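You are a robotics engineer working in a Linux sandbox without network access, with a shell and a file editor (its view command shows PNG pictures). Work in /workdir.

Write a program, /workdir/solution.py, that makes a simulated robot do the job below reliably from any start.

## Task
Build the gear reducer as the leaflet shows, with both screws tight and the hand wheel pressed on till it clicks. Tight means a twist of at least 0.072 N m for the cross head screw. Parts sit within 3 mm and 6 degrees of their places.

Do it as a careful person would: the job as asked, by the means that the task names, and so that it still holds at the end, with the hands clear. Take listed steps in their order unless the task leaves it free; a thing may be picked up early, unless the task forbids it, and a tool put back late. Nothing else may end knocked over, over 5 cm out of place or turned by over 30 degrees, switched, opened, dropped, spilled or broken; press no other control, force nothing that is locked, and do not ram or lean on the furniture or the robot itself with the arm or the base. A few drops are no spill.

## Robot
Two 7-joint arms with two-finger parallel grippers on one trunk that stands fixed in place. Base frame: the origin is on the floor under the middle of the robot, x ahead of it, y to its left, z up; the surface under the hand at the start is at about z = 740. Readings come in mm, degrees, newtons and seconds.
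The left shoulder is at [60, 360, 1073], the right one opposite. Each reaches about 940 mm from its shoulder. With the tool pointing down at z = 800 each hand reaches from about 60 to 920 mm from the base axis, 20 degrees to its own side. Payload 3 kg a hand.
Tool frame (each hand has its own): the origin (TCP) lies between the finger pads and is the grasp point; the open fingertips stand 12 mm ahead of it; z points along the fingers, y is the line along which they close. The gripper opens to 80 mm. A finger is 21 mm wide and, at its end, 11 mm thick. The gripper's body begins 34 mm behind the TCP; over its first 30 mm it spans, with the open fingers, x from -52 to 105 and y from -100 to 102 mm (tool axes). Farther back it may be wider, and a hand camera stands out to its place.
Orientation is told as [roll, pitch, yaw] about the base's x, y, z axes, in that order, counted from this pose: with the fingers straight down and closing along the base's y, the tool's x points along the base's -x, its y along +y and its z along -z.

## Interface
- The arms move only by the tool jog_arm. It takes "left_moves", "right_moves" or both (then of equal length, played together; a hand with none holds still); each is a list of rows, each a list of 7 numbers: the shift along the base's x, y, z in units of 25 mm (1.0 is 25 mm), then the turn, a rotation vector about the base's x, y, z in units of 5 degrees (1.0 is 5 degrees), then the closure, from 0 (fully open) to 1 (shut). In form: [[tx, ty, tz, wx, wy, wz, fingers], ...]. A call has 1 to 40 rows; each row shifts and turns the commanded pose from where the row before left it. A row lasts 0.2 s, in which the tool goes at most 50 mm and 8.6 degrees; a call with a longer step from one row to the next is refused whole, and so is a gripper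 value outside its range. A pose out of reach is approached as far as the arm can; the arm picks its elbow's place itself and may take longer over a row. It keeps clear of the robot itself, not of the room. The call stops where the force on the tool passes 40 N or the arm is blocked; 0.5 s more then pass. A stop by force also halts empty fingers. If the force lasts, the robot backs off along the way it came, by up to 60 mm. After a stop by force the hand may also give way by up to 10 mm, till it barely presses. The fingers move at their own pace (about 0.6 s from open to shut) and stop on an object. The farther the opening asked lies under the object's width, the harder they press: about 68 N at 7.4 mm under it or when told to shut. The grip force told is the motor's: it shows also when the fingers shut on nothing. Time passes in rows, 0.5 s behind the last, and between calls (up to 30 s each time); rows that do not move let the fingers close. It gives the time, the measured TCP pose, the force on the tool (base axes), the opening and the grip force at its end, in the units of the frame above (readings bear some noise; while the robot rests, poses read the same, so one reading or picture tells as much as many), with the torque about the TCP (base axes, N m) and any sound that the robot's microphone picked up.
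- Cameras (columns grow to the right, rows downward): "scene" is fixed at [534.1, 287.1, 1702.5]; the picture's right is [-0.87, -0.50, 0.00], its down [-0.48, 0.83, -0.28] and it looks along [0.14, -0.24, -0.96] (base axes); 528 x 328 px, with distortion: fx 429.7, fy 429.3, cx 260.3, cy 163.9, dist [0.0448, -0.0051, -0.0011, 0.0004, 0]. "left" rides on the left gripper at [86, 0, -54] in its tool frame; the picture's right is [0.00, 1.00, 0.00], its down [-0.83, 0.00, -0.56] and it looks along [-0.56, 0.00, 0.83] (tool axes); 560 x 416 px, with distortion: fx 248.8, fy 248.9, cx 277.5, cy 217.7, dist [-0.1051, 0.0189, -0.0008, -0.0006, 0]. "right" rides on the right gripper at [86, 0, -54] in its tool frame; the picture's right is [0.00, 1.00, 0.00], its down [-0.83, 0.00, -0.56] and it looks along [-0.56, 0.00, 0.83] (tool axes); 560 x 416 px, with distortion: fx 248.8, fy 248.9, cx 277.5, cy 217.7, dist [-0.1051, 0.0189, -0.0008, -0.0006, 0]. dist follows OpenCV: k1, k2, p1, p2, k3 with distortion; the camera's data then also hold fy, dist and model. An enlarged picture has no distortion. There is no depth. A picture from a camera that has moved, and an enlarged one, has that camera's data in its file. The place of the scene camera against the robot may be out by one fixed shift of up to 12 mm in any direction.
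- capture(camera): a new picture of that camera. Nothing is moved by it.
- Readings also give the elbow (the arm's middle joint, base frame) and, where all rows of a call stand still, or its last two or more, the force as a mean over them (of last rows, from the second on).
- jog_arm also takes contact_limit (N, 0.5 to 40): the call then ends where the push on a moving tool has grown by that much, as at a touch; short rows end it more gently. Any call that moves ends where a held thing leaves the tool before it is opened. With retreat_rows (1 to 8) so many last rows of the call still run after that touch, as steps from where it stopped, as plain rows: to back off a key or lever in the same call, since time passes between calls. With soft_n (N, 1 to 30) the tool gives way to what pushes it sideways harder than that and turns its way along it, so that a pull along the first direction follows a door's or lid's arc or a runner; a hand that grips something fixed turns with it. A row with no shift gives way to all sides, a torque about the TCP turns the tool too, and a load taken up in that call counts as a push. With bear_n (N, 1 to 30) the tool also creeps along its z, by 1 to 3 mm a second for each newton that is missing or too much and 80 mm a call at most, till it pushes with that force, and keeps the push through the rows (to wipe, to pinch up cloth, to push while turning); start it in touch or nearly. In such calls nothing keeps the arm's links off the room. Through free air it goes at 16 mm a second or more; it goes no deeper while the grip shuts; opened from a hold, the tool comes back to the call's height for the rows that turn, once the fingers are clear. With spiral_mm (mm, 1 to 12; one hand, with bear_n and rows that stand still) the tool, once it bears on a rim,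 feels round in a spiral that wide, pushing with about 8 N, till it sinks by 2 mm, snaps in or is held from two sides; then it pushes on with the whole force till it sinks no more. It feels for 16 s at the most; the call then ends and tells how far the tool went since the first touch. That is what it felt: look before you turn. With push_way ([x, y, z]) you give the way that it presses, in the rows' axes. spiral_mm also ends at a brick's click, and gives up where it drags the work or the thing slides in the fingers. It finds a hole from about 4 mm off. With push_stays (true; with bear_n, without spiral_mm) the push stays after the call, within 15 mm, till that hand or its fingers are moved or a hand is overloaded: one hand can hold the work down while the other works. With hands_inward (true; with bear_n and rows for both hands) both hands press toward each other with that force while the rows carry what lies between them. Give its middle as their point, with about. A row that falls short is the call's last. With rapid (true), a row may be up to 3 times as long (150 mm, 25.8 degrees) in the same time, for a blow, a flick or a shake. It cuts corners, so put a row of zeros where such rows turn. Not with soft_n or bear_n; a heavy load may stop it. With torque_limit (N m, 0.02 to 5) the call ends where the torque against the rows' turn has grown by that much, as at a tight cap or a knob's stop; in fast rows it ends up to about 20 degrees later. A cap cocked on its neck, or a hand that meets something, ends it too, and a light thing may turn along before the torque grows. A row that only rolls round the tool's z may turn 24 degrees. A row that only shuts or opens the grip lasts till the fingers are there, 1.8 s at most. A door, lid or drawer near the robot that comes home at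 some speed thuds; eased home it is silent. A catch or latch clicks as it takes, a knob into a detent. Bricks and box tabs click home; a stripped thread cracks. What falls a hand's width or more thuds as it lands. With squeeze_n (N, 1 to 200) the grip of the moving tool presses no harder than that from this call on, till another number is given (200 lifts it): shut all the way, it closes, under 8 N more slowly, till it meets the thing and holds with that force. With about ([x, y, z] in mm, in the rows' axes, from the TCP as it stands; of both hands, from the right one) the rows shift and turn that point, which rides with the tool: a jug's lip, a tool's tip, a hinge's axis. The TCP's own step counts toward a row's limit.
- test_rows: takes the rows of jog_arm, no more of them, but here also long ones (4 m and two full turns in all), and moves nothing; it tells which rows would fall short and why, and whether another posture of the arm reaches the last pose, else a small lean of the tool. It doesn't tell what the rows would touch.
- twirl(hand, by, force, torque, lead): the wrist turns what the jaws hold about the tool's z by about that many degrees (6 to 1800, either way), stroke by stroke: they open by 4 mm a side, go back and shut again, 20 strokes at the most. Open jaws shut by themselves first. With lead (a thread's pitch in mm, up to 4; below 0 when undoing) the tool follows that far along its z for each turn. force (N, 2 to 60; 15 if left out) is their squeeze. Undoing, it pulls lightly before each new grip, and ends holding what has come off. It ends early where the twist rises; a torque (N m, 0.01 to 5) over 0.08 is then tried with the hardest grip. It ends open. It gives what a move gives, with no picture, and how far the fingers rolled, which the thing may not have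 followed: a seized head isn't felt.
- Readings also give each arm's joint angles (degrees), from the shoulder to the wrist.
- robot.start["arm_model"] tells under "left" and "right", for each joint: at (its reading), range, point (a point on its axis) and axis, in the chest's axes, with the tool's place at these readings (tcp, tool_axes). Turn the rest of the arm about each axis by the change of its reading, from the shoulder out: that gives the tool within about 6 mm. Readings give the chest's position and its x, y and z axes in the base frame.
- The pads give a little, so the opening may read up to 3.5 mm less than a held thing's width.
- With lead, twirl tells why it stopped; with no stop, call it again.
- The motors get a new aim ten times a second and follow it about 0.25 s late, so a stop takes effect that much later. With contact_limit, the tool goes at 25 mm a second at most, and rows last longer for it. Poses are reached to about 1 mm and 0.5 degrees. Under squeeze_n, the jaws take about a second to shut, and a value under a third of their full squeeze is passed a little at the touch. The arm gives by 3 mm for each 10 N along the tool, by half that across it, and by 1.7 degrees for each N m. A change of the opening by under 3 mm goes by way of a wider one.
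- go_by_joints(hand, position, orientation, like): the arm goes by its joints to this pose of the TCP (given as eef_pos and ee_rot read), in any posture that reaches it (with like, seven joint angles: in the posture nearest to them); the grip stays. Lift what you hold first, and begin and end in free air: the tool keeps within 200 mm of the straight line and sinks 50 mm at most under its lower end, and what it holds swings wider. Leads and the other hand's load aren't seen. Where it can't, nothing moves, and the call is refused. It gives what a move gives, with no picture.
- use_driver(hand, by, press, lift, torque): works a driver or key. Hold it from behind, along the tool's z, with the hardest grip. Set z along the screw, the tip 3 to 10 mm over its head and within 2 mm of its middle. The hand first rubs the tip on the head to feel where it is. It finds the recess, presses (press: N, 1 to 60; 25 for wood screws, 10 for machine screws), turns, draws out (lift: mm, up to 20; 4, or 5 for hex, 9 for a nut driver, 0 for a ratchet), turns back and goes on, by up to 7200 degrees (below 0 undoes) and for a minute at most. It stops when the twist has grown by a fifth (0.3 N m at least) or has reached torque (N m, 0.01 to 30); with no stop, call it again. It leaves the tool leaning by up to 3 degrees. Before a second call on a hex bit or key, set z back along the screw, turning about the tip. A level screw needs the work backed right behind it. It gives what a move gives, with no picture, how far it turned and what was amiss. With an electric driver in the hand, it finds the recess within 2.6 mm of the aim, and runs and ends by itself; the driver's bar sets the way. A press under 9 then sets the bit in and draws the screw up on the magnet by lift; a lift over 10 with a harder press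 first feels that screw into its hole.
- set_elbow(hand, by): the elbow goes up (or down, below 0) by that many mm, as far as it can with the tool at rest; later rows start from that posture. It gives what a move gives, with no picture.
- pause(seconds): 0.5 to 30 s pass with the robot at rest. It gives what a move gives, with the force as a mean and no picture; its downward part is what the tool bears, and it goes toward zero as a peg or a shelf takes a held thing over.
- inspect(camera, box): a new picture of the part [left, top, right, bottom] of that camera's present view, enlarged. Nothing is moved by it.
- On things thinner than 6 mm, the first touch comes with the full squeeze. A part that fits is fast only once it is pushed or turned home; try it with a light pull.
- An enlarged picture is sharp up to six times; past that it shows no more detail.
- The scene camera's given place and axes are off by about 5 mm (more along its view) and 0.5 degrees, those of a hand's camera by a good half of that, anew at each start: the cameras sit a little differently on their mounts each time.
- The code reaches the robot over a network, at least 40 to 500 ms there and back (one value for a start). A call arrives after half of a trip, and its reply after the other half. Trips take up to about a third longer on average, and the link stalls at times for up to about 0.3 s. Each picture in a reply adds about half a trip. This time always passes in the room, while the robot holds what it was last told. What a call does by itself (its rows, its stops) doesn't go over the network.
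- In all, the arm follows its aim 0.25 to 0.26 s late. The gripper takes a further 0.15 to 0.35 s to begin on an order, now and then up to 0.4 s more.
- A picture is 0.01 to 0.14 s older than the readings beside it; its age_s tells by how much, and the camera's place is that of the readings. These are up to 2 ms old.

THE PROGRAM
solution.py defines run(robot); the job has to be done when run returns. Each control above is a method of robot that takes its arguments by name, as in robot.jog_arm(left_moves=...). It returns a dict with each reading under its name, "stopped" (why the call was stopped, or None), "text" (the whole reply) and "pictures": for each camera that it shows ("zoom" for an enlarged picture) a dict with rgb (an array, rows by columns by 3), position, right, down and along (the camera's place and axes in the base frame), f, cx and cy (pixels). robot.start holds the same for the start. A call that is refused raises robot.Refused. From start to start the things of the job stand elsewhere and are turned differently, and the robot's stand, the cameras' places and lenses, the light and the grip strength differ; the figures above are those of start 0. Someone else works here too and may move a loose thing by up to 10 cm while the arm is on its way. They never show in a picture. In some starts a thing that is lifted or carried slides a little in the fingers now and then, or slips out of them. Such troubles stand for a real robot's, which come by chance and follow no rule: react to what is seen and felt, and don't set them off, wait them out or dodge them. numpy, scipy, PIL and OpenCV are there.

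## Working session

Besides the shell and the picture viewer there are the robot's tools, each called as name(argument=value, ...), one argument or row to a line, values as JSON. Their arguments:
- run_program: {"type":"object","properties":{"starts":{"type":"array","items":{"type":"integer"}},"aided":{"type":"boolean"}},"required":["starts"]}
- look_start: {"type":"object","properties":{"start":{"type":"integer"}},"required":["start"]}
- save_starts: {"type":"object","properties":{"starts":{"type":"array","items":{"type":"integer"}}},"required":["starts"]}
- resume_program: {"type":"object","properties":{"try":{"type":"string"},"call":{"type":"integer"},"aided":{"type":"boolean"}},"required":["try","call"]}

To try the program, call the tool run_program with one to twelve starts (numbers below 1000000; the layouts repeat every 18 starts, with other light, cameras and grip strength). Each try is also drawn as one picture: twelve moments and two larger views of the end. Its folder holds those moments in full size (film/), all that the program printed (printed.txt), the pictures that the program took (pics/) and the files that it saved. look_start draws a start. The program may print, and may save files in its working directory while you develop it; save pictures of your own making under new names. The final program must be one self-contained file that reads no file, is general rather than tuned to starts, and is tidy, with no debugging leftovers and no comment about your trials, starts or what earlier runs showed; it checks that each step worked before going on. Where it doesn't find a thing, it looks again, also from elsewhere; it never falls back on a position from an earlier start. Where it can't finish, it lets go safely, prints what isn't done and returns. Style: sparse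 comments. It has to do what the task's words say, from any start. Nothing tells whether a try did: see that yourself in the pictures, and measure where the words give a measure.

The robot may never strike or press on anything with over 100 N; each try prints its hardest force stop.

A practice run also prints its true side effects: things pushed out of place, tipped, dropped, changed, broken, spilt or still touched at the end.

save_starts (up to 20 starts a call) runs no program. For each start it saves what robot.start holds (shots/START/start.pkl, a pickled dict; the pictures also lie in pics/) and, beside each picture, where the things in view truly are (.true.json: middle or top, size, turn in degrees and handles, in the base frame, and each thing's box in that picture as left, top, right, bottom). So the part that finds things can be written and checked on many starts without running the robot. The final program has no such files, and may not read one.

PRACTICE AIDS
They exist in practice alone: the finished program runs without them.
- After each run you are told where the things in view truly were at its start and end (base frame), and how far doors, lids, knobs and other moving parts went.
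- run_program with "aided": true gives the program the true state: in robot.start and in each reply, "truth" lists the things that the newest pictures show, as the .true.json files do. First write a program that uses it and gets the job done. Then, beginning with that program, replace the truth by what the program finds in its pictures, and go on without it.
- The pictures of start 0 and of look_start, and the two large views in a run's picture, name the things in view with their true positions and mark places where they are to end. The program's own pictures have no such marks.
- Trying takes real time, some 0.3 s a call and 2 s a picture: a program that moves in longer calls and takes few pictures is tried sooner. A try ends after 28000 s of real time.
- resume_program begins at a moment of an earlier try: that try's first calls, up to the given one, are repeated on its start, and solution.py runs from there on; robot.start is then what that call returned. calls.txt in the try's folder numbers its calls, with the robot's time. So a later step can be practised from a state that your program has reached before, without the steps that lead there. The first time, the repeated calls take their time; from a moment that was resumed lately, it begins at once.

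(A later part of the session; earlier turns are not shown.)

View /tmp/s1.png

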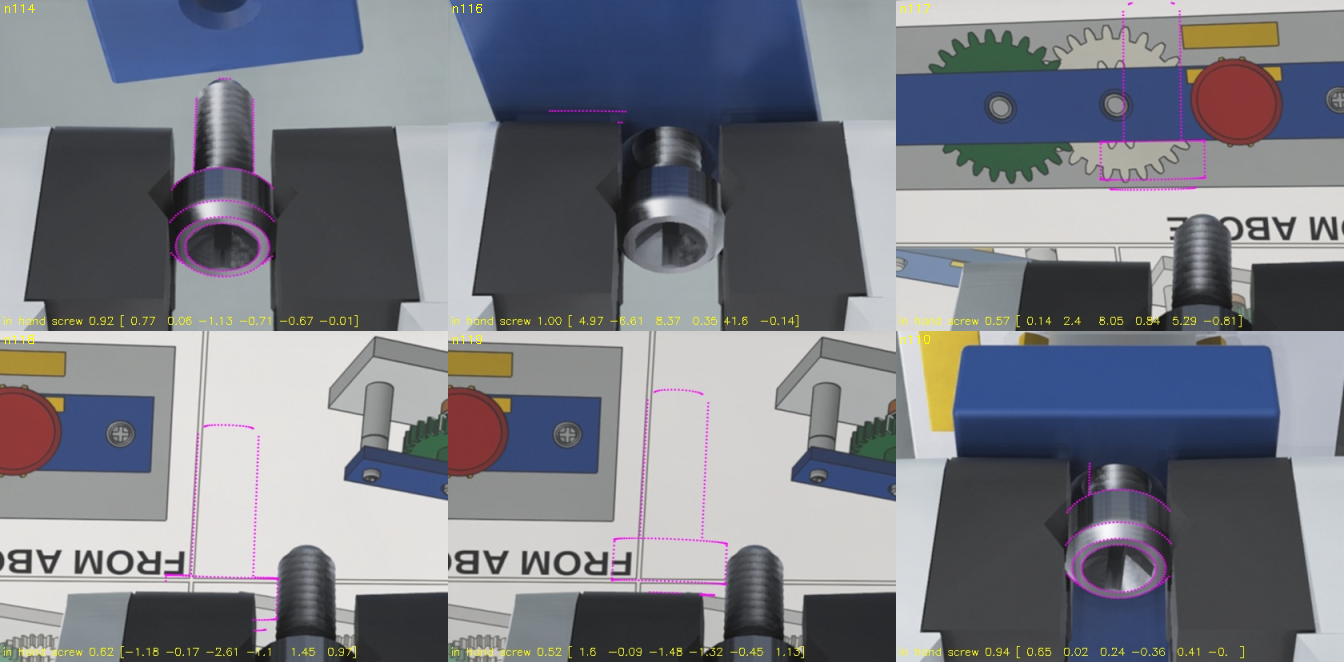

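```bash
cd /workdir && cat src/e_find.py
```

```text
# ---------------------------------------------------------------- finding things

LOOKOUTS = [(arm, frame([x, y, z], tool_turn(0, pitch))) for arm, x, y, z, pitch in (
    (1, 690, -20, 1020, 3), (1, 700, -300, 1010, 3), (0, 700, 320, 1010, 3), (0, 720, 130, 990, 10),
    (0, 620, 450, 1000, 0), (1, 600, -100, 960, 0), (0, 600, 160, 960, 0), (1, 750, -120, 980, 16))]


def silhouette(view, points, grow=0):
    mask = np.zeros(view.rgb.shape[:2], np.uint8)
    cv2.fillConvexPoly(mask, cv2.convexHull(np.rint(view.project(points)).astype(np.int32)), 1)
    return ndimage.maximum_filter(mask, 2 * grow + 1) > 0


class Overview:
    """A wide picture of the table, with each pixel's colour told against the bare table's."""

    def __init__(self, arm):
        self.view = view = arm.look()
        pixels = view.pixels
        self.places = places = view.ground(pixels, TABLE)[..., :2]
        self.valid = ((places > WORK_AREA[0]) & (places < WORK_AREA[1])).all(-1) & view.shows(pixels)
        for box in Hand(arm.opening).boxes:
            self.valid &= ~silhouette(view, carry(arm.pose, box[CORNERS, [0, 1, 2]]), 5)
        if arm.loaded:
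            self.valid &= ~silhouette(view, carry(arm.pose @ inv(arm.hold), arm.part.kind.cloud), 12)
        tone = np.log(view.tone)
        u, v = np.moveaxis(2 * pixels / view.size - 1, -1, 0)
        terms = np.stack([u ** i * v ** j for i in range(5) for j in range(5 - i)], -1)
        table = np.median(tone[self.valid], 0)
        for limit in (0.25, 0.15, 0.1, 0.07, 0.07):
            bare = self.valid & (np.abs(tone - table).max(-1) < limit)
            table = terms @ np.linalg.lstsq(terms[bare][::7], tone[bare][::7], rcond=0.02)[0]
        self.colour = (tone - table) @ np.array([[1, 1, 1], [3, -3, 0], [0, -3, 3]]).T / 3
        self.bare = (np.abs(self.colour - [-0.1, 0, 0]) < [0.2, 0.03, 0.03]).all(-1)

    def covered(self, parts, grow):
        masks = [silhouette(self.view, carry(part.pose, part.kind.cloud), grow) for part in parts if part.known]
        return np.any([np.zeros_like(self.valid), *masks], 0)

    def lacks(self, part):
        """Whether the part's place is well in view and shows bare table."""
        shown = self.covered([part], 0) & self.valid
        framed = self.view.shows(self.view.project(carry(part.pose, part.kind.cloud))).mean()
        return framed > 0.8 and shown.sum() > 40 and self.bare[shown].mean() > 0.6

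    def like(self, kind):
        light, *tint = COLOURS[kind]
        spread = 0.025 + 0.3 * norm(tint)
        return (np.abs(self.colour - COLOURS[kind]) < [0.14 + 0.15 * abs(light) + spread, spread, spread]).all(-1)

    def blobs(self, kind, riders, taken):
        """Patches with the colours and about the size of an upright part, as (misfit, middle, heading)."""
        view, found = self.view, []
        mask = np.any([*map(self.like, {kind, *riders})], 0) & ~self.bare & self.valid & ~taken
        labels, _ = ndimage.label(ndimage.gaussian_filter(mask.astype(float), 1 + min(kind.radius, 28) / 14) > 0.4)
        large = np.flatnonzero(np.bincount(labels.ravel()) > kind.size ** 2 / 50)
        for label in np.setdiff1d(large, [0, *labels[ndimage.binary_dilation(~self.valid, iterations=2)]]):
            blob = ndimage.binary_fill_holes(labels == label)
            points = view.ground(np.argwhere(blob)[:, ::-1], TABLE + kind.seen_at)
            middle, (length, width), heading = cv2.minAreaRect(points[:, :2].astype(np.float32))
            heading += 90 * (width > length)
            model = silhouette(view, carry(frame([*middle, TABLE], heading), kind.cloud))
            ring = ndimage.maximum_filter(blob, 15) & ~ndimage.maximum_filter(blob, 9) & ~taken
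            misfit = abs(np.log(blob.sum() / max(model.sum(), 1))) + 1.5 * np.mean(~(self.bare & self.valid)[ring])
            if misfit < 1.3:
                found.append((misfit, middle, heading))
        return sorted(found)

    def suspects(self, cell, part):
        """Where a stray part may lie, as (misfit, point): patches of its colour, or that hide table that used
        to be bare. Steel shows by its glints alone."""
        kind, cells = part.kind, np.rint((self.places - WORK_AREA[0]) / 4).astype(int)
        was_bare = cell.floor_plan[tuple(np.moveaxis(np.clip(cells, 0, np.array(GRID.shape[:2]) - 1), -1, 0))] > 0
        was_bare &= ~self.covered(cell.parts, 4)
        light = self.colour[..., 0]
        glints = ndimage.gaussian_filter((light - ndimage.gaussian_filter(light, 2)) ** 2, 1.5) > 0.04 ** 2
        alike = [other for other in cell.parts if other is not cell.base
                 and norm(np.subtract(COLOURS[other.kind], COLOURS[kind])[1:]) < 0.35]
        like = self.like(kind) & ~self.covered(alike, 1)
        mask = (((like | was_bare) & ~self.bare) | (was_bare & glints)) & self.valid
        labels, count = ndimage.label(ndimage.gaussian_filter(mask.astype(float), 1.2) > 0.45)
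        found = []
        for blob in (labels == label for label in range(1, count + 1)):
            point = self.view.ground(np.argwhere(blob).mean(0)[::-1], TABLE + min(kind.radius, kind.height) / 2)
            size = blob.sum() / silhouette(self.view, kind.cloud - kind.middle + point, 1).sum()
            misfit = (abs(np.log(size)) + 1.5 * np.mean(~like[blob]) + np.mean(~was_bare[blob])
                      + norm((point - part.last_seen[:3, 3])[:2]) / 400)
            note("suspect", kind.name, misfit, size, np.mean(like[blob]), np.mean(was_bare[blob]), point) if misfit < 3.2 else 0
            found += [(misfit, point)] * int(misfit < 2.7)
        return sorted(found, key=first)[:3]


def resting(kind, floor, step):
    """The ways in which a part can rest at a point of a level surface."""
    turns = [rot([0, 0, way]) @ rot([0, tilt, 0]) for tilt in {0, *kind.rests}
             for way in range(0, 360, step if tilt % 180 else 360)]
    return shifted(lying(kind, np.array(turns)), floor)


def glinting(views, shape, poses, floor, radius, scene):
    """Steel that is as grey as its ground shows poor edges, but it glints. Slides each pose over the level
    of the floor point till its silhouette covers the glints; gives (score, pose) for each."""
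    steps = np.arange(-radius - 16, radius + 16.1, 0.5)
    plane = floor + np.stack(np.meshgrid(steps, steps, [0.6], indexing="ij"), -1)[:, :, 0]
    middle = plane[2 * radius:-2 * radius, 2 * radius:-2 * radius]
    borne = floor[2] < TABLE + 2 or (bool(scene) and Group(scene).contains(plane - 2.5 * UP))

    def shadow(view, things, points):
        rays = points.reshape(-1, 3)
        return Group(things).hides(rays, unit(view.eye - rays)).reshape(points.shape[:2])

    misses = 0
    for view in views:
        light, scale, pixels = np.log(view.tone.mean(2)), view.scale(floor), view.project(plane)
        shown = ndimage.minimum_filter(borne & view.shows(pixels) & ~shadow(view, scene, plane), 9)
        if shown.sum() < 200:
            return []
        detail = light - cv2.GaussianBlur(light, (0, 0), max(1.5, 0.35 * scale))
        detail = cv2.GaussianBlur(detail ** 2, (0, 0), 0.3 * scale)
        glints = view.sample(pixels, detail / (detail + 0.02 ** 2)) * shown
        blots = [cv2.GaussianBlur(np.float32(shadow(view, [(shape, pose)], middle)), (0, 0), 1) for pose in poses]
        misses += np.array([cv2.matchTemplate(glints, blot, cv2.TM_SQDIFF) / np.sum(blot ** 2) for blot in blots])
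    places = [np.array(np.unravel_index(np.argmin(miss), miss.shape)) / 2 - radius for miss in misses]
    return [(0.87 - miss.min() / len(views), shifted(pose, [*place, 0]))
            for miss, pose, place in zip(misses, poses, places)]


def loose_screw(views, point, radius, scene):
    """The likeliest (score, pose), if any, for a screw that rests near the point on the table or on a flat top."""
    tops = {round(pose[2, 3] + body.high, 1) for shape, pose in scene for body in shape.bodies
            if isinstance(body, Prism)}
    floors = [np.array([*point[:2], level]) for level in {TABLE, *tops}]
    found = [entry for floor in floors
             for entry in glinting(views, SCREW.shape, resting(SCREW, floor, 6), floor, radius, scene)]
    note("loose screw", [(round(float(s), 2), carry(p, SCREW.middle).round(), round(lean_of(p))) for s, p in distinct(SCREW, found, 2)])
    return distinct(SCREW, [entry for entry in found if entry[0] > 0.3], 1)


def overturned(kind):
    return frame(2 * kind.middle, rot([180, 0, 0]))


def guess_poses(kind, views, point, top, scene):
    """Rough poses for a part near the point: at rest on the table, or anyhow and no higher than on top. The
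    latter are found in one view and ranged in the other. Edges of the known things of the scene don't count."""
    explained = [np.concatenate([np.zeros((0, 3)), *[carry(pose, outline(view, shape, pose, scene)[0])
                                                     for shape, pose in scene]]) for view in views]
    scale = views[0].scale(point)
    blur = max(0.8, 0.7 * kind.grain * scale)
    maps = [unexplained(view, blur, known, scale) for view, known in zip(views, explained)]
    levels = np.arange(TABLE + 6, top + 12, 30) + min(kind.radius, kind.height) / 2
    found = [(evidence, pose, i) for i in (0, 1) for level in levels
             for evidence, pose in sweep(views[i], kind, np.array([*point[:2], level]), 38, explained[i])]
    aside = np.cross(views[1].eye - views[0].eye, UP)
    aside = np.outer(np.arange(-2, 2.1, 0.5) * kind.grain, aside / norm(aside))
    guesses = []
    for evidence, pose, i in distinct(kind, found, 100):
        ray = views[i].eye - carry(pose, kind.middle)
        shifts = (np.outer(np.arange(-21, 22, 1.5), ray / ray[2])[:, None] + aside).reshape(-1, 3)
        score, pose = scan([views[1 - i]], [maps[1 - i]], kind.sketch, [pose], shifts)[0]
        guesses.append((evidence * score, pose))
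    steps = np.arange(-38, 39, kind.grain)
    shifts = np.array(list(itertools.product(steps, steps, [0])))
    at_rest = scan(views, maps, kind.sketch, resting(kind, [*point[:2], TABLE], 10), shifts)
    return [pose for _, pose in distinct(kind, at_rest, 4) + distinct(kind, guesses, 12)]


def distinct(kind, entries, most):
    """The best of the (score, pose, ...) entries, without those whose pose is like a better one's."""
    marks, kept = np.full((1, 3, 3), np.inf), []
    for entry in sorted(entries, key=first, reverse=True):
        mark = carry(entry[1], kind.middle + [[0, 0, 0], [0, 0, 15], [15 * (kind is BRIDGE), 0, 0]])
        if len(kept) < most and np.abs(mark - marks).max((1, 2)).min() > 4:
            marks = np.r_[marks, [mark]]
            kept.append(entry)
    return kept


def variants(kind, pose):
    """Guesses round a pose that is nearly right."""
    swings = [swung(pose, kind.middle, [*polar(16, way), 0]) for way in range(0, 360, 60)]
    uprights = [frame(carry(pose, kind.middle) - kind.middle + rise * UP) for rise in (-5, 0, 5) if kind is SCREW]
    return [pose, raised(pose, -5), raised(pose, 5), *swings, pose @ overturned(kind), *uprights]


def reconciled(views, kind, pose, scene):
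    """The views don't quite agree. Looks for the part near the pose in each; gives the pose that suits both
    best, and the views as they would have to be shifted for it."""
    middle = carry(pose, kind.middle)
    seen = [carry(search(view, kind.sketch, [pose], 3, scene, level=False)[0][1], kind.middle) for view in views]
    ways = [unit(point - view.eye) for view, point in zip(views, seen)]
    asides = [np.eye(3) - np.outer(way, way) for way in ways]
    step = np.linalg.solve(sum(asides) + np.eye(3) / 30, sum(a @ (point - middle) for a, point in zip(asides, seen)))
    return shifted(pose, step), [view.moved(a @ (middle + step - point)) for view, a, point in zip(views, asides, seen)]


def make_out(kind, views, guesses, scene):
    """The likeliest poses that grow from the guesses, as (credence, pose)."""
    def refined(pose):
        pose, pair = (pose, views) if kind in GEARS else reconciled(views, kind, pose, scene)
        pose = fit(pair, kind.sketch, pose, [4, 4, 4, 12, 12, 12], scene, 2 * kind.grain, kind.middle).pose
        pose = search(pair[0], kind.shape, [pose @ frame(turn=turn) for turn in kind.turns], 1.5)[0][1]
        pose = fit(pair, kind.shape, pose, [4, 4, 4, 10, 10, 10], scene, 2 * min(kind.grain, 1), kind.middle).pose
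        fits = [fit([view], kind.shape, pose, [3, 3, 3, 2, 2, 2], scene, 1.5, kind.middle) for view in pair]
        beliefs = [credence(view, kind.shape, found.pose, scene) for view, found in zip(pair, fits)]
        belief, count = (min(beliefs) + np.mean(beliefs)) / 2, sum(found.count for found in fits)
        step = sum(difference(found.pose @ frame(kind.middle), pose @ frame(kind.middle)) for found in fits) / 4
        pose = nudged(pose @ frame(kind.middle), step) @ frame(-kind.middle)
        bulk = carry(pose, kind.bulk)
        buried = np.mean((bulk[:, 2] < TABLE - 3) | (bool(scene) and Group(scene).contains(bulk)))
        twin = any(shape is kind.shape and norm(difference(pose, other)[:3]) < 7 for shape, other in scene)
        # Of two ways up that look nearly alike, the right one is the likelier.
        upright = {SHORT_SHAFT: 0.1, BRIDGE: 0.02}.get(kind, 0) * pose[2, 2]
        merit = belief * count ** 0.2 * (1 - buried) * (1 + upright)
        return merit, pose, belief * (buried < 0.4 and not twin)

    entries = [entry for entry in map(refined, guesses) if entry[2] > 0.28]
    if entries and kind is SHORT_SHAFT:
        entries.append(refined(max(entries, key=first)[1] @ overturned(kind)))
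    note("made out", kind.name, [(round(float(m), 2), round(float(b), 2), round(lean_of(p))) for m, p, b in distinct(kind, entries, 4)])
    return [(belief, pose @ overturned(kind) if kind is SPACER and pose[:3, 2] @ [-0.3, 0, 1] < 0 else pose)
            for _, pose, belief in distinct(kind, entries, 3)]


class Eyes:
    """Finds the parts and measures how they stand."""

    def __init__(self, cell):
        self.cell = cell

    def overview(self, arm, pose, astray=None):
        """Looks over the table from that pose, and takes stock of what stands upright on it."""
        cell = self.cell
        for other in cell.arms:
            if other.pose[2, 3] < 900:
                other.go(raised(other.pose, 915 - other.pose[2, 3]), pace=20)
        if arm.part is None:
            arm.closure = 0.0
        cell.travel(arm, pose)
        over = Overview(arm)
        for part in cell.parts:
            if part.known and part.host is None and part.kind is not REST and over.lacks(part):
                part.forget()
            if part.local is None and part is not astray and not cell.holding(part):
                riders = [other.kind for other in cell.parts if other.host is part and part is cell.base]
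                for _, middle, heading in over.blobs(part.kind, riders, over.covered(cell.parts, 3))[:3]:
                    if self.identify(arm, part, middle, heading):
< truncated lines 250-257 >
...parts are found."""
        for count, (index, pose) in enumerate(LOOKOUTS, 1):
            arm = self.cell.arms[index]
            self.overview(arm, pose)
            for part in needed:
                if part.local is None and part.last_seen is not None and part.seat is None:
                    self.identify(arm, part, part.last_seen[:2, 3], yaw_of(part.last_seen))
            if count >= least and all(part.known for part in needed):
                return

    def find(self, part):
        """Makes sure that the base and the part are known."""
        cell = self.cell
        for thing in (cell.base, part.host, part):
            if thing is not None and not thing.known and not cell.holding(thing):
                if thing.seat is None or thing.last_seen is None:
                    self.survey([thing])
                if not thing.known and (thing.seat is None or not self.seek(thing)):
                    raise Trouble(f"the {thing.kind.name} is nowhere to be seen")

    def seek(self, part):
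        """Looks for a part that may lie anyhow: where it was lost, on the base, and then all over the table."""
        cell, tried = self.cell, []
        if part.last_seen is None:
            part.last_seen = cell.base.pose
        last = part.last_seen[:3, 3]
        above = frame([np.clip(last[0] - 20, 520, 710), np.clip(last[1], -450, 520), 960], tool_turn(0))
        lookouts = [(int(last[1] < 0), above), *sorted(LOOKOUTS, key=lambda entry: norm(entry[1][:3, 3] - last))]
        for count, (index, pose) in enumerate(lookouts):
            leads = [(1.6, last), *self.overview(cell.arms[index], pose, part).suspects(cell, part)]
            host = {1: cell.base, 3: cell.holder}.get(count)
            if host and host.known:
                places = carry(host.pose, np.outer([-81, -27, 27, 81], [1, 0, 0]))
                leads += [(2 + norm(place - last) / 200, place) for place in places]
            for _, point in sorted(leads, key=first):
                if all(norm((point - other)[:2]) > 20 for other in tried):
                    tried.append(point)
                    if self.examine(part, point):
                        return True
        return False

    def two_views(self, point, size, height, spread):
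        """Enlarged pictures of the point from two sides, from that height or as little higher as there is room."""
        cell, views = self.cell, []
        arm, cloud = cell.handier(point), cell.cloud(point, 250)
        arm.closure = 0.0
        lifts, backs = np.mgrid[min(height, 920):935:15, 0:200:20].reshape(2, -1)
        for side in (-spread, spread):
            poses = np.array([frame([*point[:2], z], arm.bearing(frame(point))) @ frame([x, side, 0], DOWNWARD)
                              for z, x in zip(lifts, 45 - np.clip(size / 2 - 45, 0, 100) - backs)])
            costs = arm.strain(poses) + lifts / 20 + backs / 60
            free = (poses[i] for i in np.argsort(costs) if costs[i] < np.inf
                    and clearance(poses[i], hand_boxes(80), cloud) > 14)
            pose = next(free, None)
            if pose is None:
                return []
            cell.travel(arm, pose)
            views.append(arm.look(point, size))
        return views

    def examine(self, part, point):
        """Looks for a part that lies anyhow near the point, and in doubt again closely; tells whether it is there."""
        cell, kind = self.cell, part.kind
        point = np.array([*point[:2], TABLE + 15])
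        views = self.two_views(point, kind.size + 85, 920, 60)
        if not views:
            return False
        scene = [(other.kind.shape, other.pose) for other in cell.others(point, 60 + kind.size / 2, [part])]
        top = cell.cloud(point, 30 + kind.size / 4)[:, 2].max(initial=TABLE)
        seats = [cell.base.pose @ part.seat.local] if cell.base.known else []
        hunches = [raised(seat, height) for seat in seats for height in np.arange(-3, part.seat.entry, 1.5)
                   if norm((seat[:3, 3] - point)[:2]) < 40]
        guesses = [search(view, kind.sketch, hunches, 2, scene)[0][1] for view in views if hunches]
        candidates = loose_screw(views, point, 38, scene) if kind is SCREW else []
        candidates += make_out(kind, views, guesses + guess_poses(kind, views, point, top, scene), scene)
        keep_examine(cell, kind, views, point, top, candidates[:1], scene, hunches)
        for belief, pose in candidates:
            if belief < 0.6 or kind is SCREW:
                middle = carry(pose, kind.middle)
                views = self.two_views(middle, kind.size + 20, middle[2] + kind.size / 2 + 30, 35)
                if not views:
                    continue
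                closer = loose_screw(views, middle, 10, scene) if kind is SCREW else []
                closer += make_out(kind, views, variants(kind, pose), scene)[:1]
                belief, pose = max(closer, key=first, default=(0, None))
                keep_examine(cell, kind, views, middle, top, [(belief, pose)] * int(belief > 0), scene, None)
            if belief > 0.44 and cell.bears(part, pose):
                part.pose = settled(kind, pose)
                return True
        return False

    def identify(self, arm, part, middle, heading):
        """Tells by an enlarged picture whether the part stands at that place."""
        kind = part.kind
        turns = heading + np.add.outer([0, 180], [-4, -2, 0, 2, 4]).ravel() if kind.period == 360 else kind.turns
        levels = (0, 14) if kind is BRIDGE else [0]
        poses = [frame([*middle, TABLE + level], turn) for level in levels for turn in turns]
        centre = carry(poses[0], kind.middle)
        view = arm.look(centre, kind.size + 30)
        shape, scene = self.cell.group(part), self.cell.scene(arm, centre, [part])
        score, pose = search(view, shape, poses, 6 + kind.size / 10, scene, grain=1.0)[0]
        found = fit([view], shape, pose, [5, 5, 1, 0.2, 0.2, 4], scene, 2.5, kind.middle)
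        note("identify", kind.name, score, found.support, found.pose[:3, 3], yaw_of(found.pose), view=view, items=[(shape, found.pose)], scene=scene)
        if found.support > 0.5 and score > 0.2:
            part.pose = frame([*found.pose[:2, 3], pose[2, 3]], yaw_of(found.pose))
        return part.known

    def chart(self, over):
        """Whatever else hides the table is an obstacle; a wide one, like the leaflet, only slopes in front."""
        cell, view = self.cell, over.view
        pixels = view.project(np.dstack([GRID, np.full(GRID.shape[:2], TABLE)]))
        islands, _ = ndimage.label(ndimage.binary_opening(over.bare & over.valid, iterations=2))
        table = (np.bincount(islands.ravel()) > 2500)[islands] & (islands > 0)
        other = ndimage.binary_opening(~table & ~over.covered(cell.parts, 6), iterations=2)
        bare, other = (view.shows(pixels) & (view.sample(pixels, (mask & over.valid).astype(np.float32)) > 0.9)
                       for mask in (~other, other))
        cell.floor_plan[other & (cell.floor_plan == 0)] = -1
        cell.floor_plan[bare] = 1
        nearest = ndimage.distance_transform_edt(cell.floor_plan == 0, return_distances=False, return_indices=True)
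        blocked = cell.floor_plan[tuple(nearest)] < 0
        labels, _ = ndimage.label(blocked)
        wide = (np.bincount(labels.ravel()) > 1500)[labels]
        depth = np.where(wide, *(ndimage.distance_transform_edt(blocked, (4, aside)) for aside in (24, 4)))
        edge = blocked & (depth < 130)
        cell.clutter = np.c_[GRID[edge], TABLE + 2 + 1.8 * depth[edge]]

    def locate(self, arm, part):
        """Looks closely at a part that lies about where it is believed to, and corrects its pose."""
        kind, cell = part.kind, self.cell
        view = arm.look(part.middle, min(kind.size, 150) + 14)
        scene = cell.scene(arm, part.middle, [part])
        pose = search(view, kind.shape, [part.pose @ frame(turn=turn) for turn in kind.turns], 10, scene)[0][1]
        tilt = 0.2 if lean_of(pose) < 2 else 2
        found = fit([view], kind.shape, pose, [5, 5, 0.3, tilt, tilt, 4], scene, 1.5, kind.middle)
        if kind in GEARS and found.support > 0.3 and tilt < 1:
            found = self.clock(view, kind, found.pose, scene)
        if kind is SCREW and found.support < 0.75:
            leaning = [swung(part.pose, kind.middle, [*polar(lean, way), 0])
                       for lean in (9, 18) for way in range(0, 360, 30)]
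            pose = search(view, kind.shape, leaning, 10, scene)[0][1]
            other = fit([view], kind.shape, pose, [5, 5, 0.3, 5, 5, 4], scene, 1.5, kind.middle)
            found = other if other.support > found.support + 0.05 else found
        if kind is SCREW and part.host is None:
            floor = np.array([*part.middle[:2], carry(part.pose, kind.cloud)[:, 2].min()])
            turned = [swung(part.pose, kind.middle, turn * UP) for turn in range(-12, 13, 3)]
            score, pose = max(glinting([view], kind.shape, turned, floor, 8, scene), key=first, default=(0, None))
            found = Fit(pose, 1.0, 0) if score > 0.4 else found
            note("glinting", score)
        note("locate", kind.name, found.support, difference(found.pose, part.pose), view=view, items=[(kind.shape, found.pose)], scene=scene)
        if found.support < kind.proof:
            part.misses += 1
            (cell.holder if part.host is cell.holder and part.misses == 1 else part).forget()
            raise Trouble(f"the {kind.name} is not where it was")
        # The part's height is better known than the hand's.
        high = carry(found.pose, kind.middle)[2] - part.middle[2]
        arm.pose, part.pose = raised(arm.pose, -high), settled(kind, raised(found.pose, -high))

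    @staticmethod
    def clock(view, kind, pose, scene):
        """A gear's teeth fit in many turns; its hexagonal socket tells which is the true one."""
        top = frame(kind.height * UP)
        socket = search(view, SOCKET, [pose @ top @ frame(turn=turn) for turn in range(0, 60, 2)], 1, grain=0.2)[0][1]
        socket = fit([view], SOCKET, socket, [1, 1, 0.2, 0.2, 0.2, 4], (), 0.7).pose
        pose = pose @ frame(turn=yaw_of(inv(pose) @ socket))
        fits = [fit([view], kind.shape, pose @ frame(turn=turn), [5, 5, 0.3, 0.2, 0.2, 4], scene, 1.5, kind.middle)
                for turn in (0, 60, 120)]
        return max(fits, key=lambda found: found.support - abs(wrap(yaw_of(inv(pose) @ found.pose), 60)) / 30)

    def in_hand(self, arm, least=0.0):
        """Looks how the part sits in the fingers, and notes it if that is clear enough; tells whether it is seen."""
        kind, pose, pivot = arm.part.kind, inv(arm.hold), arm.grip.point
        view = arm.look(carry(pose, kind.middle), min(kind.size, 110) + 8, np.eye(4))
        near = self.cell.others(arm.pose[:3, 3], 40)
        scene = [(Hand(arm.opening), np.eye(4)), *[(part.kind.shape, inv(arm.pose) @ part.pose) for part in near]]

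        def fitted(start, expect):
            return fit([view], kind.shape, start, [1.5, 0.5, 1.5, 3, 4, 3], scene, 1.5, pivot, expect)

        turned = [pose @ frame(turn=turn) for turn in (range(-6, 7, 2) if kind in GEARS else [0])]
        guess = search(view, kind.shape, turned, 6, scene, level=False)[0][1]
        found = max((fitted(start, pose) for start in (pose, guess)), key=lambda found: found.support)
        if found.support < kind.proof + 0.17:
            rolls = (0, -11, 11) if kind is SCREW else [0]
            swings = [raised(swung(pose, pivot, [roll, turn, 0]), slide)
                      for roll in rolls for turn in range(-40, 41, 4) for slide in (0, 5)]
            guesses = [guess for _, guess in search(view, kind.shape, swings, 7, scene, level=False)[:3]]
            guesses += [shifted(pose, slide * view.pose[:3, 1]) for slide in (-6, -4, -2, 2, 4, 6)]
            fits = [fitted(guess, guess) for guess in guesses]
            found = max([found, *fits], key=lambda other: other.support + 0.1 * (other is found))
        note("in hand", kind.name, found.support, difference(found.pose @ frame(arm.grip.point), pose @ frame(arm.grip.point)), view=view, items=[(kind.shape, found.pose)], scene=scene)
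        if found.support >= max(least, kind.proof):
            arm.hold = inv(found.pose)
        return found.support >= kind.proof

    def sight(self, arm, spot, without=(), size=100):
        """Measures the base near a spot of its own frame; gives the picture and the base's pose in it."""
        cell, base = self.cell, self.cell.base
        view = arm.look(carry(base.pose, spot), size)
        shape = cell.group(base, without)
        scene = cell.scene(arm, carry(base.pose, spot), [base, *[part for part in cell.parts
                                                                 if part.host is base and part not in without]])
        pose = search(view, shape, [raised(base.pose, height) for height in (0, -3, 3)], 7, scene)[0][1]
        found = fit([view], shape, pose, [3, 3, 1, 0.3, 0.3, 1], scene, 1.5, expect=base.pose)
        note("base", found.support, difference(found.pose, base.pose), view=view, items=[(shape, found.pose)], scene=scene)
        if found.support < 0.45:
            base.forget()
            raise Trouble("the base is not where it was")
        level = frame(turn=yaw_of(found.pose))
        base.pose = shifted(level, carry(found.pose, spot) - carry(level, spot))
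        return view, found.pose

    def gauge(self, arm, part, turns):
        """Measures how a built-in part is turned; it may be off by any of the turns."""
        kind = part.kind
        view = arm.look(part.middle, kind.size + 6)
        scene = self.cell.scene(arm, part.middle, [part])
        pose = search(view, kind.shape, [part.pose @ frame(turn=turn) for turn in turns], 2.5, scene, 0.4)[0][1]
        found = fit([view], kind.shape, pose, [2, 2, 1, 0.5, 0.5, 4], scene, 1.0, kind.middle)
        note("gauge", kind.name, found.support, difference(found.pose, part.pose), yaw_of(found.pose), view=view, items=[(kind.shape, found.pose)], scene=scene)
        if found.support > 0.4:
            part.local = part.local @ frame(turn=difference(found.pose, part.pose)[5])

    def lift_of(self, arm, part, most):
        """How far a built-in part stands over its seat; None if it isn't there."""
        kind = part.kind
        view, base = self.sight(arm, carry(part.local, kind.middle), [part])
        seat, scene = base @ part.local, self.cell.scene(arm, part.middle, [part])
        pose = search(view, kind.shape, [raised(seat, h) for h in np.arange(0, most, 1.5)], 0.5, scene)[0][1]
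        lift = pose[2, 3] - seat[2, 3]
        found = fit([view], kind.shape, pose, [0.15, 0.15, 3, 0.5, 0.5, 3], scene, 1.0, expect=raised(seat, lift))
        note("lift", kind.name, found.support, lift, difference(found.pose, seat), view=view, items=[(kind.shape, found.pose)], scene=scene)
        return found.pose[2, 3] - seat[2, 3] if found.support > kind.proof - 0.02 else None
```

```bash
cd /workdir && cat src/a_geom.py
```

```text
import copy
import functools
import itertools

import cv2
import numpy as np
from scipy import ndimage
from scipy.spatial import cKDTree
from scipy.spatial.transform import Rotation

TABLE = 740.0
UP = np.array([0.0, 0.0, 1.0])
DOWNWARD = np.diag([-1.0, 1.0, -1.0])


# ---------------------------------------------------------------- geometry

def rot(vector):
    return Rotation.from_rotvec(np.asarray(vector, float), degrees=True).as_matrix()


def rotvec(matrix):
    return Rotation.from_matrix(matrix[:3, :3]).as_rotvec(degrees=True)


def frame(place=(0, 0, 0), turn=None):
    pose = np.eye(4)
    pose[:3, 3] = place
    if turn is not None:
        pose[:3, :3] = turn if np.ndim(turn) == 2 else rot([0, 0, turn])
    return pose


def inv(pose):
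    return np.linalg.inv(pose)


def carry(pose, points):
    return np.asarray(points, float) @ pose[:3, :3].T + pose[:3, 3]


def shifted(pose, by):
    return frame(by) @ pose


def raised(pose, height):
    return shifted(pose, height * UP)


def nudged(pose, step):
    """The pose shifted by step[:3] and turned about its own origin by step[3:], in the outer axes."""
    return frame(pose[:3, 3] + step[:3], rot(step[3:]) @ pose[:3, :3])


def swung(pose, pivot, turn):
    """The pose turned about a point of its own, by a rotation vector in the outer axes."""
    return nudged(pose @ frame(pivot), np.r_[0, 0, 0, turn]) @ frame(-pivot)


def difference(a, b):
    return np.r_[a[:3, 3] - b[:3, 3], rotvec(a[:3, :3] @ b[:3, :3].T)]


def yaw_of(pose):
    return np.degrees(np.arctan2(pose[1, 0], pose[0, 0]))


def turn_between(a, b):
    axis = np.cross(a, b)
    return rot(unit(axis) * np.degrees(np.arctan2(norm(axis), a @ b)))


def lean_of(pose):
    return np.degrees(np.arccos(np.clip(pose[2, 2], -1, 1)))


def wrap(angle, period=360.0):
    return (angle + period / 2) % period - period / 2


def first(entry):
    return entry[0]


def norm(vector):
    return float(np.linalg.norm(vector))


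def unit(vectors):
    return vectors / (np.linalg.norm(vectors, axis=-1, keepdims=True) + 1e-9)


def polar(radius, degrees):
    angle = np.radians(degrees)
    return np.stack([radius * np.cos(angle), radius * np.sin(angle)], -1)


# ---------------------------------------------------------------- shapes

class Round:
    """A body of revolution; the profile lists (z, radius) from the bottom up."""

    def __init__(self, profile, at=(0, 0), rims=None):
        self.z, self.r = np.array(profile, float).T
        self.at, self.low, self.high = np.array(at, float), self.z[0], self.z[-1]
        self.rims = range(len(profile)) if rims is None else rims
        self.box = np.array([[*self.at - self.r.max(), self.low], [*self.at + self.r.max(), self.high]])

    def contains(self, points):
        z = points[..., 2]
        away = np.hypot(points[..., 0] - self.at[0], points[..., 1] - self.at[1])
        return away < np.interp(z, self.z, self.r, left=0, right=0)

    def lines(self, eye, pitch, hollow):
        for i in self.rims:
            count = max(16, int(2 * np.pi * self.r[i] / pitch))
            angles = np.arange(count) * 360 / count
            yield (np.c_[self.at + polar(self.r[i], angles), np.full(count, self.z[i])],
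                   np.c_[polar(1, angles + 90), np.zeros(count)])
        toward = eye[:2] - self.at
        for i in range(len(self.z) - 1):
            if not hollow and self.r[i] == self.r[i + 1] and norm(toward) > 2 * self.r[i]:
                middle = np.degrees(np.arctan2(toward[1], toward[0]))
                half = np.degrees(np.arccos(self.r[i] / norm(toward)))
                for side in self.at + polar(self.r[i], np.array([middle - half, middle + half])):
                    yield segment([*side, self.z[i]], [*side, self.z[i + 1]], pitch)


class Prism:
    """An upright prism whose outline can be seen whole from its middle."""

    def __init__(self, outline, low, high, at=(0, 0), levels=None, uprights=True):
        self.at = np.array(at, float)
        self.outline = np.array(outline, float)
        self.low, self.high, self.uprights = low, high, uprights
        self.levels = (low, high) if levels is None else levels
        self.box = np.array([[*self.at + self.outline.min(0), low], [*self.at + self.outline.max(0), high]])
        after = np.roll(self.outline, -1, 0)
        dense = np.concatenate([np.linspace(a, b, 60) for a, b in zip(self.outline, after)])
        self.reach = np.interp(np.linspace(-np.pi, np.pi, 1441), np.arctan2(dense[:, 1], dense[:, 0]),
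                               np.hypot(*dense.T), period=2 * np.pi)

    def contains(self, points):
        x, y, z = points[..., 0] - self.at[0], points[..., 1] - self.at[1], points[..., 2]
        reach = self.reach[np.rint(np.arctan2(y, x) * 720 / np.pi + 720).astype(int)]
        return (z > self.low) & (z < self.high) & (np.hypot(x, y) < reach)

    def lines(self, eye, pitch, hollow):
        corners = self.outline + self.at
        for a, b in zip(corners, np.roll(corners, -1, 0)):
            for z in self.levels:
                yield segment([*a, z], [*b, z], pitch)
            if self.uprights:
                yield segment([*a, self.low], [*a, self.high], pitch)


class Strokes:
    """Free lines that only count as edges."""

    def __init__(self, pairs):
        self.pairs = pairs

    def lines(self, eye, pitch, hollow):
        return [segment(a, b, pitch) for a, b in self.pairs]


def segment(a, b, pitch):
    a, b = np.array(a, float), np.array(b, float)
    count = max(1, int(norm(b - a) / pitch))
    share = (np.arange(count) + 0.5)[:, None] / count
    return a + share * (b - a), np.tile((b - a) / norm(b - a), (count, 1))


def rectangle(length, width):
    return np.array([[1, 1], [-1, 1], [-1, -1], [1, -1]]) * [length / 2, width / 2]


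def hexagon(across, turn=0.0):
    return polar(across / np.sqrt(3), np.arange(6) * 60 + turn)


RAY = np.r_[0.5:6:0.5, 6:30:1.0, 30:170:2.5]


def crossing(box, points, ways):
    """How far from its point each ray enters the box and leaves it."""
    sides = (box[:, :, None] - points.T) / (ways.T + 1e-12)
    return sides.min(0).max(0).clip(RAY[0]), sides.max(0).min(0).clip(max=RAY[-1])


class Shape:
    def __init__(self, bodies, holes=(), marks=(), pitch=1.0):
        self.bodies, self.holes, self.marks, self.pitch = bodies, holes, marks, pitch

    def contains(self, points, bodies=None):
        inside = np.any([body.contains(points) for body in bodies or self.bodies], 0)
        for hole in self.holes:
            inside[inside] = ~hole.contains(points[inside])
        return inside

    def hides(self, points, ways):
        hidden = np.zeros(len(points), bool)
        for body in self.bodies:
            enter, leave = crossing(body.box, points, ways)
            rays = np.flatnonzero((enter < leave) & ~hidden)
            if len(rays):
                ray, step = np.nonzero((RAY >= enter[rays, None]) & (RAY <= leave[rays, None]))
                rays = rays[ray]
                hidden[rays[self.contains(points[rays] + ways[rays] * RAY[step, None], [body])]] = True
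        return hidden

    def edges(self, eye):
        lines = [line for group in (self.bodies, self.holes, self.marks) for item in group
                 for line in item.lines(eye, self.pitch, group is self.holes)]
        return [np.concatenate(part) for part in zip(*lines)]


class Group:
    """Shapes that keep their places among each other, given as (shape, pose) pairs."""

    def __init__(self, members):
        self.members = members

    def contains(self, points):
        return np.any([shape.contains(carry(inv(pose), points)) for shape, pose in self.members], 0)

    def hides(self, points, ways):
        hidden = np.zeros(len(points), bool)
        for shape, pose in self.members:
            hidden[~hidden] = shape.hides(carry(inv(pose), points[~hidden]), ways[~hidden] @ pose[:3, :3])
        return hidden

    def edges(self, eye):
        lines = [(pose, *shape.edges(carry(inv(pose), eye))) for shape, pose in self.members]
        return (np.concatenate([carry(pose, points) for pose, points, _ in lines]),
                np.concatenate([ways @ pose[:3, :3].T for pose, _, ways in lines]))


# ---------------------------------------------------------------- pictures

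class View:
    """A picture without distortion, and the pose of the camera that took it."""

    def __init__(self, picture, pose=None):
        self.f, self.centre = picture["f"], np.array([picture["cx"], picture["cy"]])
        self.rgb = np.ascontiguousarray(picture["rgb"])
        if picture.get("dist") is not None:
            lens = np.array([[self.f, 0, picture["cx"]], [0, picture["fy"], picture["cy"]], [0, 0, 1]])
            self.rgb = cv2.undistort(self.rgb, lens, np.array(picture["dist"], float))
        if pose is None:
            pose = frame(picture["position"], np.array([picture[k] for k in ("right", "down", "along")]).T)
        self.pose = pose
        self.size = np.array(self.rgb.shape[1::-1])
        self.tone = cv2.GaussianBlur(self.rgb.astype(np.float32) + 25, (0, 0), 0.7)
        self.edge_maps = functools.lru_cache(3)(functools.partial(edge_maps, self.tone))

    def moved(self, by):
        twin = copy.copy(self)
        twin.pose = shifted(self.pose, by)
        return twin

    @property
    def eye(self):
        return self.pose[:3, 3]

    @property
    def pixels(self):
        return np.stack(np.meshgrid(*map(np.arange, self.size)), -1)

    def project(self, points):
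        local = (points - self.eye) @ self.pose[:3, :3]
        return self.centre + self.f * local[..., :2] / np.maximum(local[..., 2:], 1)

    def ground(self, pixels, z):
        flat = (np.asarray(pixels, float) - self.centre) / self.f
        way = np.concatenate([flat, np.ones(flat.shape[:-1] + (1,))], -1) @ self.pose[:3, :3].T
        return self.eye + way * (z - self.eye[2]) / way[..., 2:]

    def shows(self, pixels, margin=3):
        return ((pixels > margin) & (pixels < self.size - 1 - margin)).all(-1)

    def scale(self, point):
        return self.f / ((point - self.eye) @ self.pose[:3, 2])

    def sample(self, pixels, image=None):
        image = self.tone if image is None else image
        flat = pixels.reshape(-1, 2).astype(np.float32)
        rows = np.resize(flat, (len(flat) // 4096 + 1, 4096, 2))
        values = cv2.remap(image, rows, None, cv2.INTER_LINEAR, borderMode=cv2.BORDER_REPLICATE)
        return values.reshape(-1, *image.shape[2:])[:len(flat)].reshape(pixels.shape[:-1] + image.shape[2:])

    def from_above(self, point, size, scale):
        """What the camera would show round the point if it looked straight down, in so many pixels a mm."""
        pose, count = frame(self.eye, DOWNWARD), int(size * scale)
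        x, y, depth = carry(inv(pose), point) * scale
        flat = View({"rgb": np.zeros((count, count, 3)), "f": depth, "cx": count / 2 - x, "cy": count / 2 - y}, pose)
        smooth = cv2.GaussianBlur(self.tone, (0, 0), 0.4 * self.scale(point) / scale)
        flat.tone[:] = self.sample(self.project(flat.ground(flat.pixels, point[2])), smooth)
        return flat


def outline(view, shape, pose, scene=()):
    """The shape's edge points that the view shows, and their directions, in the shape's frame."""
    points, ways = shape.edges(carry(inv(pose), view.eye))
    world = carry(pose, points)
    keep = view.shows(view.project(world))
    keep[keep] = ~Group([(shape, pose), *scene]).hides(world[keep], unit(view.eye - world[keep]))
    return points[keep], ways[keep]


def across(view, pose, points, ways):
    pixels = view.project(carry(pose, points))
    along = unit(view.project(carry(pose, points + 0.05 * ways)) - pixels)
    return pixels, np.c_[-along[:, 1], along[:, 0]]


def nearest_edges(view, pixels, normals, reach):
    """Offset along each normal to the likeliest edge in the picture, and that edge's strength."""
    steps = np.arange(-np.ceil(reach) - 1.5, np.ceil(reach) + 2, 0.5)
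    line = pixels[:, None] + steps[:, None] * normals[:, None]
    aside = normals[:, None, ::-1] * [1, -1]
    tone = sum(view.sample(line + k * aside) for k in (-1.2, 0, 1.2)) / 3
    slope = np.linalg.norm((tone[:, 2:] - tone[:, :-2]) / tone.mean(1, keepdims=True), axis=2)
    before, middle, after = slope[:, :-2], slope[:, 1:-1], slope[:, 2:]
    peaks = (middle > before) & (middle >= after)
    best = np.argmax(peaks * np.sqrt(middle) * np.exp(-(steps[2:-2] / reach) ** 2), 1)
    before, middle, after, peaks = (a[np.arange(len(best)), best] for a in (before, middle, after, peaks))
    offset = steps[2:-2][best] + 0.25 * (after - before) / np.maximum(2 * middle - before - after, 1e-6)
    return offset * peaks, middle * peaks


class Fit:
    """A measured pose, the share of its edge points that the pictures bear out, and how many there are."""

    def __init__(self, pose, support, count):
        self.pose, self.support, self.count = pose, support, count


def fit(views, shape, pose, slack, scene=(), reach=2.0, pivot=(0, 0, 0), expect=None):
    """Fits the shape's edges to the pictures; slack tells how far the pivot may be off (mm, degrees)."""
    back = frame(-np.asarray(pivot, float))
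    start, pose = (pose if expect is None else expect) @ frame(pivot), pose @ frame(pivot)
    prior = np.diag(1 / np.square(np.asarray(slack, float)))
    for stage, window in enumerate(np.geomspace(reach, min(reach, 0.3), 8)):
        if stage % 3 == 0:
            seen = [outline(view, shape, pose @ back, scene) for view in views]
        terms = []
        for view, (points, ways) in zip(views, seen):
            if len(points) < 8:
                continue
            points = points - pivot
            pixels, normals = across(view, pose, points, ways)
            width = max(2.0, window * view.scale(pose[:3, 3]))
            offset, strength = nearest_edges(view, pixels, normals, width)
            slopes = np.stack([((view.project(carry(nudged(pose, step), points)) - pixels) * normals).sum(1)
                               for step in np.eye(6) * 0.01], 1) / 0.01
            terms.append((slopes, offset, strength, np.full(len(offset), width)))
        if not terms:
            return Fit(pose @ back, 0.0, 0)
        slopes, offset, strength, width = (np.concatenate(part) for part in zip(*terms))
        step = np.zeros(6)
        for _ in range(4):
            miss = offset - slopes @ step
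            weight = np.clip(strength / 0.1, 0, 1) / (1 + (3 * miss / width) ** 2) * 4 / width ** 2
            hessian = slopes.T @ (slopes * weight[:, None]) + prior
            step = np.linalg.solve(hessian, slopes.T @ (weight * offset) - prior @ difference(pose, start))
        pose = nudged(pose, step)
    support = np.mean((np.abs(miss) < 0.5 * width) & (strength > 0.025))
    return Fit(pose @ back, support, len(miss))


def edge_maps(tone, blur):
    """For twelve directions, how clearly an edge runs across that direction at each pixel."""
    tone = np.log(cv2.GaussianBlur(tone, (0, 0), blur))
    gx, gy = (cv2.Sobel(tone, cv2.CV_32F, *order) * (np.hypot(blur, 1) / 8) for order in ((1, 0), (0, 1)))
    xx, xy, yy = (gx * gx).sum(2), (gx * gy).sum(2), (gy * gy).sum(2)
    sizes = [np.sqrt(np.maximum(c * c * xx + 2 * c * s * xy + s * s * yy, 0))
             for c, s in polar(1, np.arange(12) * 15).astype(np.float32)]
    maps = np.array([(sizes[i] - sizes[i - 6]) / (sizes[i] + sizes[i - 6] + 0.04) for i in range(12)])
    maps[:, [0, -1]] = maps[:, :, [0, -1]] = 0
    return maps


def unexplained(view, blur, explained, width):
    """The edge maps without what lies within so many pixels of the explained points."""
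    free = np.ones(view.size[::-1], np.uint8)
    for pixel in np.rint(view.project(explained)).astype(int).tolist():
        cv2.circle(free, pixel, round(width), 0, -1)
    return view.edge_maps(blur) * free


def map_numbers(normals):
    return np.rint(np.arctan2(normals[:, 1], normals[:, 0]) * 12 / np.pi).astype(int) % 12


def credence(view, shape, pose, scene):
    """How well the picture bears out the shape's edges of every direction, not those of just one."""
    points, ways = outline(view, shape, pose, scene)
    if len(points) < 8:
        return 0.0
    pixels, normals = across(view, pose, points, ways)
    offset, strength = nearest_edges(view, pixels, normals, max(2.0, 0.3 * view.scale(pose[:3, 3])))
    u, v = np.rint(pixels).astype(int).T
    met = (np.abs(offset) < max(1.0, 0.15 * view.scale(pose[:3, 3]))) & (strength > 0.025)
    met &= view.edge_maps(1.0)[map_numbers(normals), v, u] > 0.1
    weights = (normals @ polar(1, np.arange(12) * 15).T) ** 4
    shares = met @ weights / (weights.sum(0) + 0.04 * len(outline(view, shape, pose)[0]))
    return (shares.min() + shares.mean()) / 2


def search(view, shape, poses, radius, scene=(), grain=0.5, level=True):
    """Shifts each pose by up to radius mm, level or across the view; gives (score, pose), best first."""
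    scale = view.scale(poses[0][:3, 3])
    blur = max(0.8, round(grain * scale, 1))
    steps = np.linspace(-radius, radius, 2 * int(np.ceil(radius * scale / max(1.0, 0.8 * blur))) + 1)
    shifts = np.array(list(itertools.product(steps, steps))) @ (np.eye(3) if level else view.pose[:3, :3].T)[:2]
    return scan([view], [view.edge_maps(blur)], shape, poses, shifts, scene)


def scan(views, maps, shape, poses, shifts, scene=()):
    """For each pose, the shift that suits the edge maps of the views best, as (score, pose); best first."""
    found = []
    for pose in poses:
        score = np.zeros(len(shifts))
        for view, layers in zip(views, maps):
            points, ways = outline(view, shape, pose, scene)
            if len(points) < 8:
                continue
            every = 1 + len(points) // 500
            numbers = map_numbers(across(view, pose, points[::every], ways[::every])[1])
            local = carry(inv(view.pose) @ pose, points[::every]).astype(np.float32)
            moves = (shifts @ view.pose[:3, :3]).astype(np.float32)
            x, y, depth = (local[:, k] + moves[:, k, None] for k in range(3))
            u, v = (np.clip(float(view.f) * a / depth + float(centre + 0.5), 0, size - 1).astype(np.int32)
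                    for a, centre, size in zip((x, y), view.centre, view.size.tolist()))
            score += layers[numbers, v, u].mean(1) / len(views)
        found.append((float(score.max()), shifted(pose, shifts[np.argmax(score)] * score.any())))
    return sorted(found, key=first, reverse=True)


def sweep(view, kind, point, radius, explained):
    """Slides a part's sketch over the point's level, turned every way; edges at the explained points don't
    count. Gives (evidence, pose) for the best place of each turn."""
    scale = 1.3 / kind.grain
    flat = view.from_above(point, 2 * radius + 1.3 * kind.size, scale)
    steps = int(radius * scale)
    maps = (100 * unexplained(flat, 0.8, explained, max(1.0, scale))).astype(np.int16)
    windows = np.lib.stride_tricks.sliding_window_view(maps, (2 * steps + 1,) * 2, axis=(1, 2))
    facing, centred = frame(point, turn_between(UP, flat.eye - point)), frame(-kind.middle)
    found = []
    for attitude in kind.attitudes:
        points, ways = outline(flat, kind.sketch, facing @ attitude @ centred)
        for turn in np.linspace(0, 360, int(2 * kind.size / kind.grain), endpoint=False):
            pose = facing @ frame(turn=turn) @ attitude
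            pixels, normals = across(flat, pose @ centred, points, ways)
            u, v = np.clip(np.rint(pixels).astype(int) - steps, 0, windows.shape[1] - 1).T
            cells = np.unique(np.ravel_multi_index((map_numbers(normals), v, u), windows.shape[:3]))
            evidence = windows[np.unravel_index(cells, windows.shape[:3])].sum(0, dtype=np.int32)
            best = np.unravel_index(np.argmax(evidence), evidence.shape)
            place = flat.ground(flat.project(point) + best[::-1] - steps, point[2])
            seen_from_there = turn_between(point - flat.eye, place - flat.eye) @ pose[:3, :3]
            found.append((evidence[best] / 100 / np.sqrt(len(cells)), frame(place, seen_from_there) @ centred))
    return found
```

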